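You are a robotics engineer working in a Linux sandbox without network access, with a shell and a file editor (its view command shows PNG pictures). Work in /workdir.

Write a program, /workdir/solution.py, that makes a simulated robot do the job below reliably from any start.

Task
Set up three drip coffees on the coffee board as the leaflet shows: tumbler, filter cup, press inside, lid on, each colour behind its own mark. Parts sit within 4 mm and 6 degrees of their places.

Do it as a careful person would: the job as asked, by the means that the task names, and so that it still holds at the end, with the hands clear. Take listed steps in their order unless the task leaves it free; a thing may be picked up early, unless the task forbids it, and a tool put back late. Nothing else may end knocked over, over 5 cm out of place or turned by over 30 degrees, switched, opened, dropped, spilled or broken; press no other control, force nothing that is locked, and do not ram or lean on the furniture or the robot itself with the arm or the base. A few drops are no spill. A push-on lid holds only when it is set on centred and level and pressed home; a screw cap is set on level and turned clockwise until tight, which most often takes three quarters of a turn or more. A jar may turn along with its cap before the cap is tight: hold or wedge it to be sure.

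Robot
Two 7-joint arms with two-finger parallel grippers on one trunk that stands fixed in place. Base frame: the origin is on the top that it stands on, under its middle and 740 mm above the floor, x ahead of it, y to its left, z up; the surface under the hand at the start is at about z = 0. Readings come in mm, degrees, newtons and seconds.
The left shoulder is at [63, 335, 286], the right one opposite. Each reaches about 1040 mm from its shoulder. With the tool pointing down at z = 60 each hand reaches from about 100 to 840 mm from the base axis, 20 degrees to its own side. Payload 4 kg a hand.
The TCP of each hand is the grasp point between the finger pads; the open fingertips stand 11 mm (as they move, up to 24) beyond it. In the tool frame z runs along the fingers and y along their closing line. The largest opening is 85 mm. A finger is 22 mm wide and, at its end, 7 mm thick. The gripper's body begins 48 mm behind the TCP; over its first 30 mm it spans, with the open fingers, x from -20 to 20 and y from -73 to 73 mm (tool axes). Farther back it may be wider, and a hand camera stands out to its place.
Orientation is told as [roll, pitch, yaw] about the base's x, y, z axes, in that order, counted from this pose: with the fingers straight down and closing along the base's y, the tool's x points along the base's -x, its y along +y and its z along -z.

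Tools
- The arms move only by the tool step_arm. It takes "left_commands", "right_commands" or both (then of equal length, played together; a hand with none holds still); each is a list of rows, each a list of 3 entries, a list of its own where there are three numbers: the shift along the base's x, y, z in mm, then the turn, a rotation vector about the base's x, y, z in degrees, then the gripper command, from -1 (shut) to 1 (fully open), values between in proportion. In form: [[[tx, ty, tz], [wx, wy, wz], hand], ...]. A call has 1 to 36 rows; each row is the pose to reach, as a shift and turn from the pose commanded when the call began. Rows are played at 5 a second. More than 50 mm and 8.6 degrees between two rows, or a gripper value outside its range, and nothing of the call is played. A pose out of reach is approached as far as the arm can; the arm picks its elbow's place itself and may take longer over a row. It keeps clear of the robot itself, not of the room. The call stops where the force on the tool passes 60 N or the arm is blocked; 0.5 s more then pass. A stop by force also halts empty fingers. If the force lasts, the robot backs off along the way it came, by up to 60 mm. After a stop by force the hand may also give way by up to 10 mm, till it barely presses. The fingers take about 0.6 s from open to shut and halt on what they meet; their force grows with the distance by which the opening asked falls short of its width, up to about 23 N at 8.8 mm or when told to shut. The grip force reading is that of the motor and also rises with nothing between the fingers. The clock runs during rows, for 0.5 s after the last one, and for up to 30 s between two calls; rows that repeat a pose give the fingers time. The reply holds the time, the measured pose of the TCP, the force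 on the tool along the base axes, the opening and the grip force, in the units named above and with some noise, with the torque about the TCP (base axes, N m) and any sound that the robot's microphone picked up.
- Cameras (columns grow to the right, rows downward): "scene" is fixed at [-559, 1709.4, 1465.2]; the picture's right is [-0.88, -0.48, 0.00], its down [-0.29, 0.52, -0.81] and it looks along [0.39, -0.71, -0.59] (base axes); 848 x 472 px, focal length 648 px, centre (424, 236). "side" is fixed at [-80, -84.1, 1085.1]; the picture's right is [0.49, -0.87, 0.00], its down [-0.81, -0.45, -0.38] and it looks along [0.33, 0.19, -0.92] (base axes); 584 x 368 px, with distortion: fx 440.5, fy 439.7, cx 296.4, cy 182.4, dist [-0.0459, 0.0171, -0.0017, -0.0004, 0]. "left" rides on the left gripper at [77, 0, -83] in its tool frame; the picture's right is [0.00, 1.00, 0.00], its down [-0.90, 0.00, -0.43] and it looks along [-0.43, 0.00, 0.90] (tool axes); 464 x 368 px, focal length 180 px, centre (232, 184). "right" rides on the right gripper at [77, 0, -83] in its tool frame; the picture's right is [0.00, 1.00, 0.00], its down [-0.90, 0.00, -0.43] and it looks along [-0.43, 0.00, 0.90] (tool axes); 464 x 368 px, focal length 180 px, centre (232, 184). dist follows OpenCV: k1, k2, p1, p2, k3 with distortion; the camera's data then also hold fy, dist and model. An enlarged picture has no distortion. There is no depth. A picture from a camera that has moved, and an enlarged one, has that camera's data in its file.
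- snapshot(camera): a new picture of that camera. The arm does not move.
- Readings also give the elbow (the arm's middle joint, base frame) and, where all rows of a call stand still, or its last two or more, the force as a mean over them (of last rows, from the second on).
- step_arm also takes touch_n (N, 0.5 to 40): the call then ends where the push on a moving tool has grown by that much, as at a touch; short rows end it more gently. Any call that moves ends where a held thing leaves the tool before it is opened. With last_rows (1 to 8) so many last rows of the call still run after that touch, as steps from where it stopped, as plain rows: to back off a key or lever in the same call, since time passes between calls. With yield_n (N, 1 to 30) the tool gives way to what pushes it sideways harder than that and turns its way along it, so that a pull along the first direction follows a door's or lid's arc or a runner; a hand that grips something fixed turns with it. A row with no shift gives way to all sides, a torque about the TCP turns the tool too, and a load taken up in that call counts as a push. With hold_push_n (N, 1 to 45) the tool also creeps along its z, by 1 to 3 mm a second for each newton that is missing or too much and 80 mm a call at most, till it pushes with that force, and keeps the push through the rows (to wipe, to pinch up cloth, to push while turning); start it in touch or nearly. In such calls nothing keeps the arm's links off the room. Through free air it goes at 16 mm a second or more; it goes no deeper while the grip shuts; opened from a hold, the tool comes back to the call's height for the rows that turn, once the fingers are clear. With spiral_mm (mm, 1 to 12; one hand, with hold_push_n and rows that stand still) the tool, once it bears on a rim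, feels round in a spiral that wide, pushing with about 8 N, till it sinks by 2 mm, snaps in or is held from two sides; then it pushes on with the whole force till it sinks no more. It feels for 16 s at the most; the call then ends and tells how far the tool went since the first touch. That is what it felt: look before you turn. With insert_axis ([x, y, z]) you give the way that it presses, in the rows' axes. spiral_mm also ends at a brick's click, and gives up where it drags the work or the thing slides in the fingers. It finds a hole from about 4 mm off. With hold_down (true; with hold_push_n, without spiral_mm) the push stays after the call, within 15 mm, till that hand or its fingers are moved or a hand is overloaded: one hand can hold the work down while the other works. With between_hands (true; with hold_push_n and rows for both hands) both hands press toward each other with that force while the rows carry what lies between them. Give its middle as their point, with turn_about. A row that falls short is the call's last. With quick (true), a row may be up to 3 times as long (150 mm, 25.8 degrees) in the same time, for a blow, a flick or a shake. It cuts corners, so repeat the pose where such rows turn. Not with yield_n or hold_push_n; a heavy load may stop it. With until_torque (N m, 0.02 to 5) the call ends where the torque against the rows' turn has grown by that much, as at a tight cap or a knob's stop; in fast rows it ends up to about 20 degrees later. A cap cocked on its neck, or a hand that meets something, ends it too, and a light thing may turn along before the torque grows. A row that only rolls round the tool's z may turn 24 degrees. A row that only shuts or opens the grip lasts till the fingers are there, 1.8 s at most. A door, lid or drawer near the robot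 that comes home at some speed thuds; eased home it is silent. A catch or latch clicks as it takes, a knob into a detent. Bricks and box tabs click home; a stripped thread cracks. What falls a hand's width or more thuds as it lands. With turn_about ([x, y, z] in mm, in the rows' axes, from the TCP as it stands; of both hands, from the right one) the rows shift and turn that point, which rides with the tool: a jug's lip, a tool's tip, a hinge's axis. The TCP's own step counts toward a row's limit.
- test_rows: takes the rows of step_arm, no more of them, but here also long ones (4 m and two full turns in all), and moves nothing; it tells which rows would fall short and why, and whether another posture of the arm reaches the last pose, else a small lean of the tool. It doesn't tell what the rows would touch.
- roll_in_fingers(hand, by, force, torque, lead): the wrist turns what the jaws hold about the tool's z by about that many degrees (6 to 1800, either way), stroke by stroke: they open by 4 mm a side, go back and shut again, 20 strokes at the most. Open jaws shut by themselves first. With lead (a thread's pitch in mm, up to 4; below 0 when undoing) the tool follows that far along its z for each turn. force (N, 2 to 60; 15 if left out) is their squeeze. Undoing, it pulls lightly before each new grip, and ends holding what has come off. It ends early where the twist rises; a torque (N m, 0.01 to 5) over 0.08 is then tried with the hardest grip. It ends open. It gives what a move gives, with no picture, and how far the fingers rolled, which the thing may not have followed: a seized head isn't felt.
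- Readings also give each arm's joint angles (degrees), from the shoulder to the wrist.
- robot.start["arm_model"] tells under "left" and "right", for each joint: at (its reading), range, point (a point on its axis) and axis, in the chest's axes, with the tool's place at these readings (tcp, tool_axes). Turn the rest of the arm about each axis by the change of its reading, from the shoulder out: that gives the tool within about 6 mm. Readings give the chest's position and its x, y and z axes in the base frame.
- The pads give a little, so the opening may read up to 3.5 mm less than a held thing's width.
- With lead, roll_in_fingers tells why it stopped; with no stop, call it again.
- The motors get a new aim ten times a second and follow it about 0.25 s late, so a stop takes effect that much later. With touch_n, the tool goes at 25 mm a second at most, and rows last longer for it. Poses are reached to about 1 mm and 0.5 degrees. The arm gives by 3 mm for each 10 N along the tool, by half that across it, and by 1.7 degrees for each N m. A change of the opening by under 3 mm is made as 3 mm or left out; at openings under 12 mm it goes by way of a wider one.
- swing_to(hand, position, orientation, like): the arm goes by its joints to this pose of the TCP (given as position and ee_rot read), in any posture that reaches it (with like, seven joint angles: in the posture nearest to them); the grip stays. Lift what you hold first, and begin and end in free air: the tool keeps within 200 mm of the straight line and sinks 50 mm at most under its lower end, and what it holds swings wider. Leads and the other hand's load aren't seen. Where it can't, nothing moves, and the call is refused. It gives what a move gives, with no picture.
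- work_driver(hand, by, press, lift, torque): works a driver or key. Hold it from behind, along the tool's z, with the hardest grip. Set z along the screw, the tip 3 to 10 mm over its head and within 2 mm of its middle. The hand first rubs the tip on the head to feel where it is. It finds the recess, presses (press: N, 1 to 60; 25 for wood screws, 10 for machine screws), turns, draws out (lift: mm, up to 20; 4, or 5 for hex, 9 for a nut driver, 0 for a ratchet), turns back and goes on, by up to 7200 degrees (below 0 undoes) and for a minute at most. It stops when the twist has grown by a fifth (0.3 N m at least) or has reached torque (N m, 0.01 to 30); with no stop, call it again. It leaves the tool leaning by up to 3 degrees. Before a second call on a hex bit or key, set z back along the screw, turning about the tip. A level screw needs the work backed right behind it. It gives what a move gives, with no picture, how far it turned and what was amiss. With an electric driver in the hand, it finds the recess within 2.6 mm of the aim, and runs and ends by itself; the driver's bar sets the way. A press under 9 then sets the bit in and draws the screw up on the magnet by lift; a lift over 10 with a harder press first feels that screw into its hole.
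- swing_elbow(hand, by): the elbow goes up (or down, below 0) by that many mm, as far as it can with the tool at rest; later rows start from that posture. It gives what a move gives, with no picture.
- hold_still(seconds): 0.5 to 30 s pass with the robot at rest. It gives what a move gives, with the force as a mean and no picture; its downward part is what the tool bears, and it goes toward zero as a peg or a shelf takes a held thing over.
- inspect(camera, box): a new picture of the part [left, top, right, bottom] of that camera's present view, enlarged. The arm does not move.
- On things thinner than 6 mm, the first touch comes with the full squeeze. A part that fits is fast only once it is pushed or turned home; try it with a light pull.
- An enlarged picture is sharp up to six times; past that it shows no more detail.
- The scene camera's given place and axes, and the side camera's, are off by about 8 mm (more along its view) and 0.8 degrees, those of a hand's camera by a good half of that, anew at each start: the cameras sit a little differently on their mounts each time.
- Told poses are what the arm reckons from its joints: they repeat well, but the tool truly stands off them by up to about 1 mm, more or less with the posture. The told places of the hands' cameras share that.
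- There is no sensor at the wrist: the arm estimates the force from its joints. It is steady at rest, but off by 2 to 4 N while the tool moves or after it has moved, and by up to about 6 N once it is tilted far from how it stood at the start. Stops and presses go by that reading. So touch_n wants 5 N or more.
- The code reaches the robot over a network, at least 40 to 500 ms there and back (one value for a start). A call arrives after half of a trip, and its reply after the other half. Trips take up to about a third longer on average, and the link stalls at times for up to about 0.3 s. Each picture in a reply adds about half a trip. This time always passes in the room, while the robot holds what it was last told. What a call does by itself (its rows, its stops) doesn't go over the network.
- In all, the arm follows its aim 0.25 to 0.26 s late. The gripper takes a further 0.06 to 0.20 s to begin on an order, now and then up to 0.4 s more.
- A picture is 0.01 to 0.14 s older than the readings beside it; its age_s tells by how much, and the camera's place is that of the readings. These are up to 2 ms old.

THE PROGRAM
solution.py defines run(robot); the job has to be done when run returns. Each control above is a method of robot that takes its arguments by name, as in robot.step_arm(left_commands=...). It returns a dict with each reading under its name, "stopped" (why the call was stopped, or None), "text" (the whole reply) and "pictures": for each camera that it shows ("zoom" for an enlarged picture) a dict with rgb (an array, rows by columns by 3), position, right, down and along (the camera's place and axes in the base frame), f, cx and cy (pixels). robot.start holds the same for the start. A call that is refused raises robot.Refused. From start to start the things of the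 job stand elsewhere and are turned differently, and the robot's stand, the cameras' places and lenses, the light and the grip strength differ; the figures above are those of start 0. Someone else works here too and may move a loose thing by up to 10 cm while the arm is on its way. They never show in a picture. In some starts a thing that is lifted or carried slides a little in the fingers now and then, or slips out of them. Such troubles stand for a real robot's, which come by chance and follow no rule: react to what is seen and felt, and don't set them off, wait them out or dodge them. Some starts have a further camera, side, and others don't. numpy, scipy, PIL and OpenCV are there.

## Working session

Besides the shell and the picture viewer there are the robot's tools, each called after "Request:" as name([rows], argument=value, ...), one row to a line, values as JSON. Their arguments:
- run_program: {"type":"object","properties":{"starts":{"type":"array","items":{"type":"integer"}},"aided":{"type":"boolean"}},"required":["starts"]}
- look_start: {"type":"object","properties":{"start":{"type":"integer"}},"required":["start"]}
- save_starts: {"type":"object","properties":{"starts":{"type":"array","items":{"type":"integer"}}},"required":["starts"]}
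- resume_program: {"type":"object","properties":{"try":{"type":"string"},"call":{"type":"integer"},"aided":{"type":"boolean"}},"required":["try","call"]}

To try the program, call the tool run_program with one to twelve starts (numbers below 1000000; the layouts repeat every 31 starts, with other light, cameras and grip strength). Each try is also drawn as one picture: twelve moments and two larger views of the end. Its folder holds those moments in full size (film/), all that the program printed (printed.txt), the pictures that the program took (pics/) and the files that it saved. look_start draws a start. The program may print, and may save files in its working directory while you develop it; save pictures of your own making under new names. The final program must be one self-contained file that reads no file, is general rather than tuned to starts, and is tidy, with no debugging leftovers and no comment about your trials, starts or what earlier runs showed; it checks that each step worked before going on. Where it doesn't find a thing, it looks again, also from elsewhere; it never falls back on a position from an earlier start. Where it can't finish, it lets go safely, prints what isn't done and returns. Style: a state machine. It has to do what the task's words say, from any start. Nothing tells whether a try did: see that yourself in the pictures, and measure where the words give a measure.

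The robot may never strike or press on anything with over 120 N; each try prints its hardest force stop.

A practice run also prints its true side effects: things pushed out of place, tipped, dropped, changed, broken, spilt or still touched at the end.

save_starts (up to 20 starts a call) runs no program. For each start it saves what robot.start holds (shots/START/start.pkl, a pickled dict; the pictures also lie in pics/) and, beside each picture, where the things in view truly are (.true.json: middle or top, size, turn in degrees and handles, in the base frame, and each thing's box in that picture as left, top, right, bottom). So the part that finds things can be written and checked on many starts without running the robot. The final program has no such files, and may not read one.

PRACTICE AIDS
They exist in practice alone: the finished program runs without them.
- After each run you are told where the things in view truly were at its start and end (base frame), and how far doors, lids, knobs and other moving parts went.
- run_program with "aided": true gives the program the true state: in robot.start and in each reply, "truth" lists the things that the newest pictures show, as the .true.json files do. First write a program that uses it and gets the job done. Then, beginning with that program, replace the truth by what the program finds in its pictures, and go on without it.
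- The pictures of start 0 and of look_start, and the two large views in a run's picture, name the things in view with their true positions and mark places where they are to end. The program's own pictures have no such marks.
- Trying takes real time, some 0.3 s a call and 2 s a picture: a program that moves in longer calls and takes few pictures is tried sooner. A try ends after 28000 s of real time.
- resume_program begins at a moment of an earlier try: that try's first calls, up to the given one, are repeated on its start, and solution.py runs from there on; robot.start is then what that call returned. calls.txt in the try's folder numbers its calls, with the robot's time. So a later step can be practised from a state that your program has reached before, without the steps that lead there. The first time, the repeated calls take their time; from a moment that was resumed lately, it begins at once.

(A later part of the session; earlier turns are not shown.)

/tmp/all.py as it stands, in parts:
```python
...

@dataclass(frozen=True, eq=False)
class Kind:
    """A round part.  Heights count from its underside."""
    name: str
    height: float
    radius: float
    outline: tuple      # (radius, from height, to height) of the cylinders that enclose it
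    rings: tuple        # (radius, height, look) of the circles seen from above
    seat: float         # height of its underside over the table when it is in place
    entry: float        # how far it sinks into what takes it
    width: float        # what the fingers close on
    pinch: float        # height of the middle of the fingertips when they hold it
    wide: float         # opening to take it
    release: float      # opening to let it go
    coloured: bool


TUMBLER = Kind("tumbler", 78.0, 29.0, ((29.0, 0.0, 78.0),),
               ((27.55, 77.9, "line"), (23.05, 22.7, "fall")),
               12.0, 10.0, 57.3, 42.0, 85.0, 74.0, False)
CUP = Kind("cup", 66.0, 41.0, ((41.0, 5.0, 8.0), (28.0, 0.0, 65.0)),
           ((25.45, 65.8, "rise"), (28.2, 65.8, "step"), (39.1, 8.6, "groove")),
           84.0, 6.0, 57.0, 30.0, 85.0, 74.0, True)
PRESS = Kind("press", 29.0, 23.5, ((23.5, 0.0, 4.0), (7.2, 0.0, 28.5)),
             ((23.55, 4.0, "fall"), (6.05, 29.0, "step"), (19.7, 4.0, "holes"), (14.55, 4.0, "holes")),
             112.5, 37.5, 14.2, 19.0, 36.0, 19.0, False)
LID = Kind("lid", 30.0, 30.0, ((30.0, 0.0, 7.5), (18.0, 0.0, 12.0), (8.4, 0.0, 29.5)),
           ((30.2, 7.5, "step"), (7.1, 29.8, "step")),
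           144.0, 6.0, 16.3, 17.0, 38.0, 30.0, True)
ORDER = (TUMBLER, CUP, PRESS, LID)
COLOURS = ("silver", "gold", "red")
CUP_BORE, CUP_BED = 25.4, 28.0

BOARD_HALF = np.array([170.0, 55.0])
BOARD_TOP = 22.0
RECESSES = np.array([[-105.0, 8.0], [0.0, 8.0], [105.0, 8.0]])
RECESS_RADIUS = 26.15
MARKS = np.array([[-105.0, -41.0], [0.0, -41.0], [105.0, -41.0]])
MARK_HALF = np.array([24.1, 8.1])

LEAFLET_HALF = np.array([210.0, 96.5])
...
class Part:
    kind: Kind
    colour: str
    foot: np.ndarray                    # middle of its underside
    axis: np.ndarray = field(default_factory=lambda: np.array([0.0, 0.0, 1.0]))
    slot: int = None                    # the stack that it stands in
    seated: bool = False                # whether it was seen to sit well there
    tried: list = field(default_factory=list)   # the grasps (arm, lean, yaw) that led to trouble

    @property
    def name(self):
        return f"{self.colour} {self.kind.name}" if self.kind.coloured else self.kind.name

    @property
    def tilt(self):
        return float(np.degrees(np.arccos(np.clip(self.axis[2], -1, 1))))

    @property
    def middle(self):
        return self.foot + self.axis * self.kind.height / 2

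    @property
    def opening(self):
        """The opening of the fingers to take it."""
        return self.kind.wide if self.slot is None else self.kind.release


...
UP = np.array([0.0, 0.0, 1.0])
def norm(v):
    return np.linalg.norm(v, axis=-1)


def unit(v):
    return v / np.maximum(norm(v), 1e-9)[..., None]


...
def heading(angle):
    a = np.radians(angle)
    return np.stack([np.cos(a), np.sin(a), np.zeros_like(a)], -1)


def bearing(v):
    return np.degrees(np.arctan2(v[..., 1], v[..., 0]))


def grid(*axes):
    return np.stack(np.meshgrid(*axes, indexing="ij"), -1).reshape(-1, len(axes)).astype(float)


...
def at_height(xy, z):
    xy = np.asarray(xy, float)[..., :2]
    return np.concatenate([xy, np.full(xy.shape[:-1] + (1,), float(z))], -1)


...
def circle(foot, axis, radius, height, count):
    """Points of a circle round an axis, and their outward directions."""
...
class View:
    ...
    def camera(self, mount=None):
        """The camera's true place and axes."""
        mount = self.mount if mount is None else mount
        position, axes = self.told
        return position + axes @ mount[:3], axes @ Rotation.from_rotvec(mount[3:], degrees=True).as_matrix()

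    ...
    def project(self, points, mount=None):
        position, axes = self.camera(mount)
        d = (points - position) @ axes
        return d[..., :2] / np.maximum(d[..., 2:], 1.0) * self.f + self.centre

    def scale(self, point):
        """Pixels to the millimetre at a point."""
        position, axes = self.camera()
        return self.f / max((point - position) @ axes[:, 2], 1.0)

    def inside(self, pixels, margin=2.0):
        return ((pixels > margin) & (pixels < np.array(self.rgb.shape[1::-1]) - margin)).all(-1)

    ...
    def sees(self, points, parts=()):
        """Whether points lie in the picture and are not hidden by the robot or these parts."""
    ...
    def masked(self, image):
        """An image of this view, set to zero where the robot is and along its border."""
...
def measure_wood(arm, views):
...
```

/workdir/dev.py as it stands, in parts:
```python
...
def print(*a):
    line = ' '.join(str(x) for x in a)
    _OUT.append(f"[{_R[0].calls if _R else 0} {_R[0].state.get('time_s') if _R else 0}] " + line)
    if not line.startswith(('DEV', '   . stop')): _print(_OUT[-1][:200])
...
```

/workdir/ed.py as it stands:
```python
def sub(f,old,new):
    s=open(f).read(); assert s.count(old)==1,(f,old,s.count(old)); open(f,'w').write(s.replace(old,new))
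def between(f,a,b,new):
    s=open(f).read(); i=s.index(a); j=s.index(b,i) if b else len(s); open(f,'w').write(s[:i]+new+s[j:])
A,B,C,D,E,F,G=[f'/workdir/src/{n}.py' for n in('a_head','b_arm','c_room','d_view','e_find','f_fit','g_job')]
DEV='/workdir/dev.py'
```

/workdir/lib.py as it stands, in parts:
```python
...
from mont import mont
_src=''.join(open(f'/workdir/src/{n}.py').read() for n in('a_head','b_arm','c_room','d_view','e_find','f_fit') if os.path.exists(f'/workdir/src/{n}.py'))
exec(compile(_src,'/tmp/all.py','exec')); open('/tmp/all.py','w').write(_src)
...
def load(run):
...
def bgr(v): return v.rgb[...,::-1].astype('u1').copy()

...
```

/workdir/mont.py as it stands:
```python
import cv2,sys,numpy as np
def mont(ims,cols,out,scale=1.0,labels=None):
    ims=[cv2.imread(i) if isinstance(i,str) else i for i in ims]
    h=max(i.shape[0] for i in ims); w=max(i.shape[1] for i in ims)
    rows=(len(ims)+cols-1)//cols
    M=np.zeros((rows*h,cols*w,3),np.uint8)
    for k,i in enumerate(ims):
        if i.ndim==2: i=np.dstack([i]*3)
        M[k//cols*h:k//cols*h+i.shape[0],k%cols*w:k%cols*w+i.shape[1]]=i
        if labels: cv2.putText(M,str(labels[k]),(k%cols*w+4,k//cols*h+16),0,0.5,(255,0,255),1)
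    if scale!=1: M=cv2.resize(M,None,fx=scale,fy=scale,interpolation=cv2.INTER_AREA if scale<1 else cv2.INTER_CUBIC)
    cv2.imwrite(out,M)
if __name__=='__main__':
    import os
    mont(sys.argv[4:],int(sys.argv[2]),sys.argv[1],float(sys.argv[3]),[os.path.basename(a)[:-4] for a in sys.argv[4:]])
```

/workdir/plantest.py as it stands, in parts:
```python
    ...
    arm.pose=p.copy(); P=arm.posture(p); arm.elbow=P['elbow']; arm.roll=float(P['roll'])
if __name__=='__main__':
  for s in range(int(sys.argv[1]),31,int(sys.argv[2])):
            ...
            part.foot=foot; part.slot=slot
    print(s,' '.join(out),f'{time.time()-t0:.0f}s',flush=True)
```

```bash
cd /workdir && cat > lying.py <<'E'
from lib import *
def fallen(runs):
    out=[]
    for run in runs:
        arms,V,L=load(run)
        for a in arms: measure_wood(a,V[:8])
        for v in V:
            l=v.log; v.mount=l['mounts'][v.arm.name]
            for t in l['truth'] or []:
                if t['tilt']>10 and 'leaflet' not in t['name'] and v.inside(v.project(np.array(t['centre'])),40) and v.sees(np.array([t['centre']]))[0] and not l['holds']: out.append((v,t,run))
    return out
if __name__=='__main__':
    D=fallen(sys.argv[1:]); print(len(D)); ims=[]; seen={}
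    for v,t,run in D:
        if not v.log['tag'].startswith('zoom<watch') or v.scale(np.array(t['centre']))<1.3: continue
        key=(run,t['name'],tuple(np.round(np.array(t['centre'])/10))); seen[key]=seen.get(key,0)+1
        if seen[key]>2: continue
        im=bgr(v); cv2.putText(im,f"{run[4:]} {v.log['call']} {t['centre']} {t['tilt']} {t['yaw']}",(4,360),0,.45,(255,255,255)); ims.append(im)
    print(len(ims)); mont(ims[:12],4,'v/a.png',.9)
E
python lying.py 012_start{17,19,21,23}
```

```text
123
14
```

View /workdir/v/a.png

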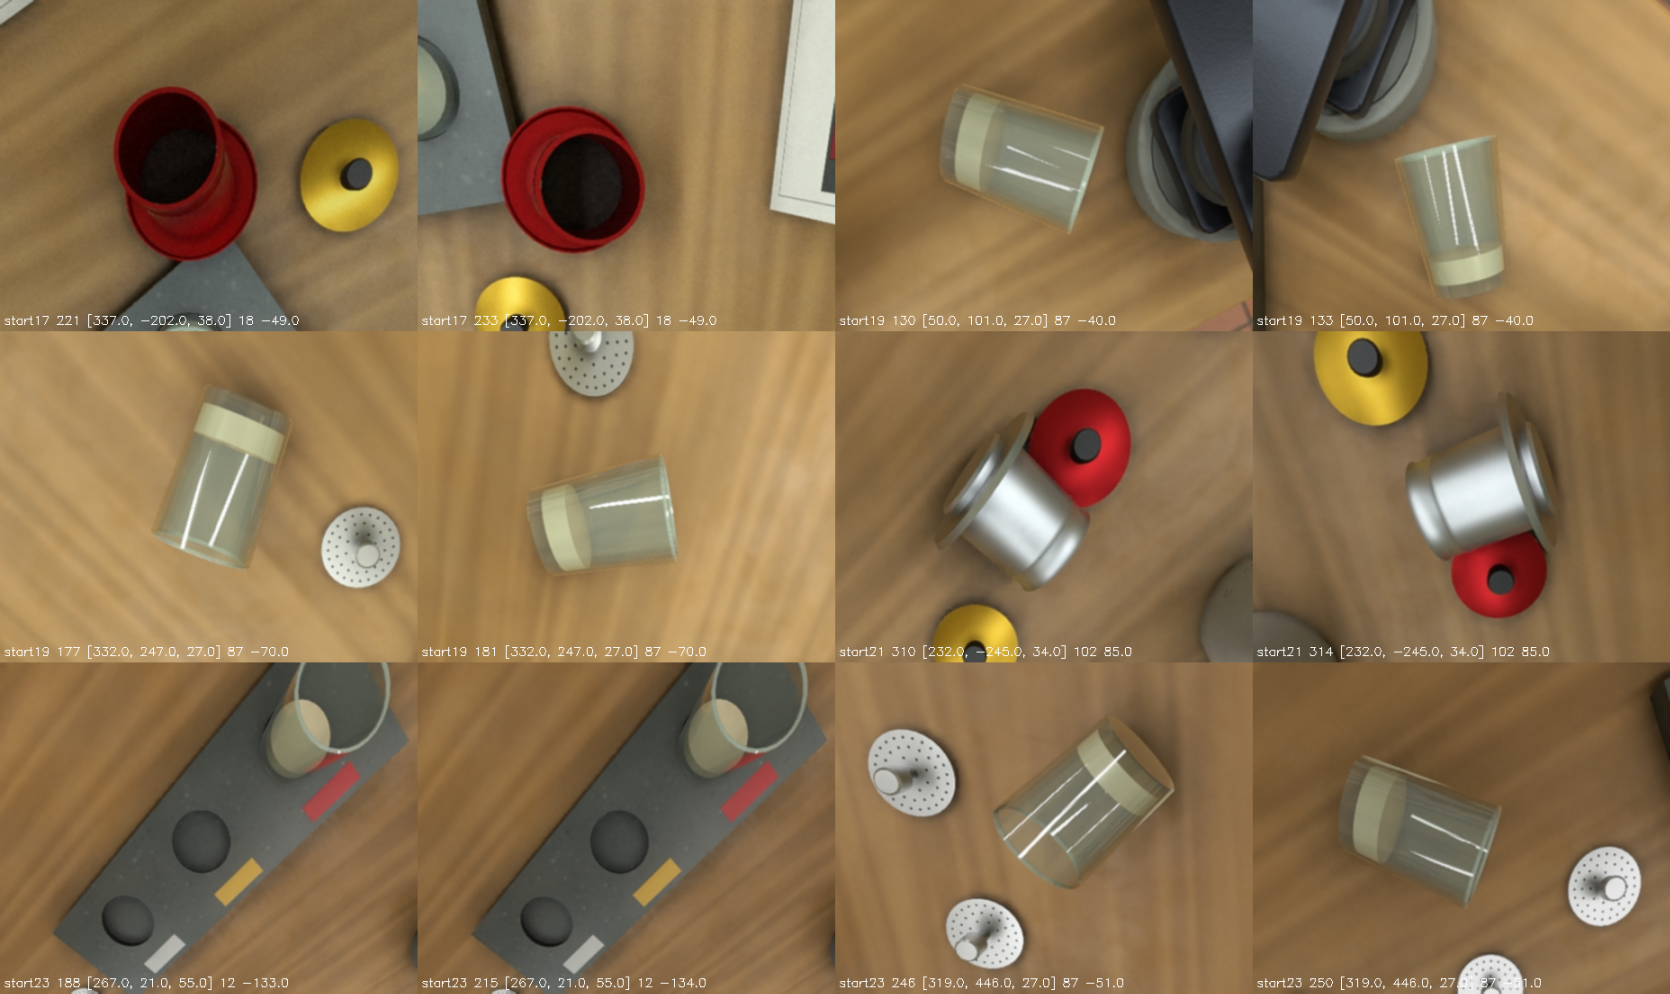

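```bash
cd /workdir && cat > src/f_g_fallen.py <<'E'
# ---------------------------------------------------- parts that have fallen over

DIRECTIONS = 8


def edge_maps(view, centre, known):
    """For three tolerances and each direction, how near a pixel is to a clear edge that runs that way."""
    logs, scale = np.log(view.rgb + 25.0), view.scale(centre)
    gx, gy = (cv2.Sobel(logs, cv2.CV_32F, *order) / 8 for order in ((1, 0), (0, 1)))
    free = view.masked(np.ones(logs.shape[:2]))
    for part in known:
        for radius, *heights in part.kind.outline:
            rims = np.concatenate([circle(part.foot, part.axis, radius + 1.5, z, 24)[0] for z in heights])
            cv2.fillConvexPoly(free, cv2.convexHull(view.project(rims).clip(-3000, 3000).astype(np.int32)), 0.0)
    maps = {4.0: [], 2.0: [], 1.0: []}
    for angle in np.arange(DIRECTIONS) * np.pi / DIRECTIONS:
        along, across = gx * np.cos(angle) + gy * np.sin(angle), gy * np.cos(angle) - gx * np.sin(angle)
        edge = np.clip(((np.abs(across) - 1.2 * np.abs(along)).max(-1) - 0.006) / 0.022, 0, 1) * free
        for tolerance, images in maps.items():
            size = 1 + 2 * int(0.7 * tolerance * scale)
            near = cv2.dilate(edge, cv2.getStructuringElement(cv2.MORPH_ELLIPSE, (size, size)))
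            images.append(cv2.GaussianBlur(near, (0, 0), 0.45 * tolerance * scale))
    return {tolerance: np.array(images, np.float32) for tolerance, images in maps.items()}


def contour(kind, axis, sight):
    """The edges that a part shows along a line of sight: points from its middle, and their directions."""
    side = unit(np.cross(axis, sight + 1e-4))
    turns = heading(np.arange(0.0, 360.0, 18.0))
    out = turns[:, :1] * side + turns[:, 1:2] * np.cross(side, axis)
    points, directions = [], []
    for radius, height, face in kind.edges:
        shown = (out @ sight > -0.05) | (face * axis @ sight >= 0)
        shown &= (radius > 10) | (np.arange(len(out)) % 2 == 0)
        points.append(radius * out[shown] + height * axis)
        directions.append(np.cross(axis, out[shown]))
    if abs(axis @ sight) < 0.85:
        points += [[sign * radius * side + height * axis] for radius, height in kind.flanks for sign in (1, -1)]
        directions.append(np.tile(axis, (2 * len(kind.flanks), 1)))
    return np.concatenate(points) - axis * kind.height / 2, np.concatenate(directions)


def contour_scores(maps, tolerance, kind, axis, middles):
    """How well a part with this axis fits the edges in all views, for each of these middles."""
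    centre, total = middles.mean(0), 0.0
    for view, images in maps:
        points, directions = contour(kind, axis, unit(view.camera()[0] - centre))
        run = view.project(centre + points + directions) - view.project(centre + points)
        which = np.round(bearing(run) * DIRECTIONS / 180).astype(int) % DIRECTIONS
        columns, rows = np.moveaxis(view.project(middles[:, None] + points).astype(int), -1, 0)
        _, height, width = images[tolerance].shape
        total += images[tolerance][which, rows.clip(0, height - 1), columns.clip(0, width - 1)].mean(-1)
    return total / len(maps)


def settle(maps, kind, axis, middle, tolerances):
    """The pose near this one that fits best, as (score, axis, middle)."""
    shifts = grid(*[(-1, 0, 1)] * 3) * [0.6, 0.6, 1.0]
    for tolerance in tolerances:
        axes = [axis, *circle(axis, axis, 0.026 * tolerance, 0.0, 6)[0]]
        scores = np.array([contour_scores(maps, tolerance, kind, unit(a), middle + tolerance * shifts) for a in axes])
        best, shift = np.unravel_index(scores.argmax(), scores.shape)
        axis, middle = unit(axes[best]), middle + tolerance * shifts[shift]
    return scores.max(), axis, middle


def find_fallen(views, kind, centre, reach, floors, known):
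    """A part in any pose near a place, resting at about one of these heights, and how well it fits."""
    maps = [(view, edge_maps(view, centre, known)) for view in views]
    steps = np.arange(-reach, reach + 1, 4.0)
    places = at_height(centre, 0.0) + grid(steps, steps, floors)
    tries = []
    for tilt in np.radians(np.arange(0.0, 181.0, 15.0)):
        for angle in np.linspace(0, 360, 1 + int(23.5 * np.sin(tilt)), endpoint=False):
            axis = np.sin(tilt) * heading(angle) + np.cos(tilt) * UP
            middles = places - UP * Part(kind, None, -axis * kind.height / 2, axis).lowest
            scores = contour_scores(maps, 4.0, kind, axis, middles)
            tries.append((scores.max(), axis, middles[scores.argmax()]))
    for keep, tolerances in ((24, (4.0, 4.0, 2.0, 2.0)), (6, (2.0, 2.0, 1.0, 1.0, 1.0, 1.0))):
        tries = [settle(maps, kind, axis, middle, tolerances)
                 for _, axis, middle in sorted(tries, key=lambda t: -t[0])[:keep]]
    score, axis, middle = max(tries, key=lambda t: t[0])
    return Part(kind, None, middle - axis * kind.height / 2, axis), score


E
python - <<'E'
from ed import *
between(A,'@dataclass(frozen=True, eq=False)\nclass Kind','ORDER = ','''@dataclass(frozen=True, eq=False)
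class Kind:
    """A round part.  Heights count from its underside."""
    name: str
    height: float
    radius: float
    outline: tuple      # (radius, from height, to height) of the cylinders that enclose it
    rings: tuple        # (radius, height, look) of the circles seen from above
    edges: tuple        # (radius, height, side faced; 0 for both) of the circles seen from anywhere
    flanks: tuple       # (radius, height) of points on its side wall
    seat: float         # height of its underside over the table when it is in place
    entry: float        # how far it sinks into what takes it
    width: float        # what the fingers close on
    pinch: float        # height of the middle of the fingertips when they hold it
    wide: float         # opening to take it
    release: float      # opening to let it go
    coloured: bool


TUMBLER = Kind("tumbler", 78.0, 29.0, ((29.0, 0.0, 78.0),),
               ((27.55, 77.9, "line"), (23.05, 22.7, "fall")),
               ((27.5, 77.5, 0), (23.0, 22.7, 1), (22.4, 9.0, -1)),
               ((22.6, 12), (22.9, 19), (24.0, 32), (24.6, 44), (25.2, 56), (25.8, 68)),
               12.0, 10.0, 57.3, 42.0, 85.0, 74.0, False)
CUP = Kind("cup", 66.0, 41.0, ((41.0, 5.0, 8.0), (28.0, 0.0, 65.0)),
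           ((25.45, 65.8, "rise"), (28.2, 65.8, "step"), (39.1, 8.6, "groove")),
           ((27.5, 65.5, 1), (41.0, 8.0, 0), (24.0, 0.0, -1)),
           ((27.0, 20), (27.0, 30), (27.0, 40), (28.3, 56)),
           84.0, 6.0, 57.0, 30.0, 85.0, 74.0, True)
PRESS = Kind("press", 29.0, 23.5, ((23.5, 0.0, 4.0), (7.2, 0.0, 28.5)),
             ((23.55, 4.0, "fall"), (6.05, 29.0, "step"), (19.7, 4.0, "holes"), (14.55, 4.0, "holes")),
             ((23.5, 2.5, 0), (6.5, 28.5, 1)),
             ((7.0, 19), (7.0, 25)),
             112.5, 37.5, 14.2, 19.0, 36.0, 19.0, False)
LID = Kind("lid", 30.0, 30.0, ((30.0, 0.0, 7.5), (18.0, 0.0, 12.0), (8.4, 0.0, 29.5)),
           ((30.2, 7.5, "step"), (7.1, 29.8, "step")),
           ((30.0, 6.5, 0), (7.5, 29.5, 1)),
           ((8.0, 19), (8.0, 25)),
           144.0, 6.0, 16.3, 17.0, 38.0, 30.0, True)
''')
sub(A,'''    @property
    def opening(self):''','''    @property
    def lowest(self):
        """The height of its lowest point."""
        return self.foot[2] + min(z * self.axis[2] - radius * norm(self.axis[:2])
                                  for radius, *heights in self.kind.outline for z in heights)

    @property
    def opening(self):''')
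E
sed -i "s/'e_find','f_fit')/'e_find','f_fit','f_g_fallen')/" lib.py; mv src/f_g_fallen.py src/f_g_fallen.py.tmp; mv src/f_g_fallen.py.tmp src/f_g_fallen.py; ls src
cat > evalfall.py <<'E'
from lying import *
def kind_of(t): return [k for k in ORDER if k.name in t['name']][0]
def known_of(views,t):
    K={}
    for v in views:
        for u in v.log['truth']:
            if any(k.name in u['name'] for k in ORDER) and u['tilt']<5 and norm(np.array(u['centre'])-t['centre'])>3:
                K[tuple(u['centre'])]=Part(kind_of(u),None,np.array(u['centre'])-UP*kind_of(u).height/2)
    return list(K.values())
def pairs(runs):
    G={}
    for v,t,run in fallen(runs):
        if v.log['tag'].startswith('zoom<') and v.scale(np.array(t['centre']))>1.0 and v.inside(v.project(np.array(t['centre'])),70): G.setdefault((run,t['name'],tuple(t['centre'])),[]).append((v,t))
    for key,l in G.items():
        if len(l)<2: continue
        i,j=max(itertools.combinations(range(min(len(l),6)),2),key=lambda ij:-abs(norm(l[ij[0]][0].camera()[0]-l[ij[1]][0].camera()[0])-150))
        yield key,[l[i][0],l[j][0]],l[0][1]
def show(v,p,text):
    im=bgr(v); P,_=contour(p.kind,p.axis,unit(v.camera()[0]-p.middle))
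    for u in v.project(p.middle+P): cv2.circle(im,tuple(np.int32((u-.5)*16)),24,(255,0,255),-1,cv2.LINE_AA,4)
    cv2.putText(im,text,(4,360),0,.45,(255,255,255)); return im
if __name__=='__main__':
    ims=[]; rng=np.random.default_rng(0)
    for key,views,t in pairs(sys.argv[1:]):
        k=kind_of(t); c=np.array(t['centre']); t0=time.time()
        p,s=find_fallen(views,k,c+rng.uniform(-22,22,3)*[1,1,0],40,(0,11,22),known_of(views,t))
        txt=f"{key[0][4:]} {p.middle-c} t{p.tilt:.0f}/{t['tilt']} s{s:.2f}"
        print(key,txt,'base',round(norm(views[0].camera()[0]-views[1].camera()[0])),f'{time.time()-t0:.0f}s',flush=True)
        ims+=[show(v,p,txt) for v in views]
    mont(ims[:12],4,'v/a.png',.9)
E
python evalfall.py 012_start{17,19,21,23}
```

```text
a_head.py
b_arm.py
c_room.py
d_view.py
e_find.py
f_fit.py
f_g_fallen.py
g_job.py
('012_start17', 'filter cup', (337.0, -202.0, 38.0)) start17 [ 0.4 -1.1 -1.9] t17/18 s0.96 base 169 3s
('012_start19', 'milk tumbler', (50.0, 101.0, 27.0)) start19 [-0.5  0.6  5.1] t87/87 s0.86 base 35 4s
('012_start19', 'milk tumbler', (332.0, 247.0, 27.0)) start19 [ 0.1 -0.3  2. ] t86/87 s0.90 base 89 3s
('012_start21', 'filter cup', (232.0, -245.0, 34.0)) start21 [-2.1  0.1 -8. ] t94/102 s0.78 base 16 3s
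('012_start23', 'milk tumbler', (267.0, 21.0, 55.0)) start23 [  0.3   2.1 -29.8] t163/12 s0.98 base 1 4s
('012_start23', 'milk tumbler', (319.0, 446.0, 27.0)) start23 [ 0.5 -0.   1.1] t86/87 s0.91 base 165 3s
('012_start23', 'milk tumbler', (281.0, 500.0, 27.0)) start23 [ 0.4 -0.  -1. ] t86/87 s0.90 base 22 4s
('012_start23', 'milk tumbler', (280.0, 500.0, 27.0)) start23 [ 0.7 -0.5  2.1] t87/87 s0.72 base 171 3s
```

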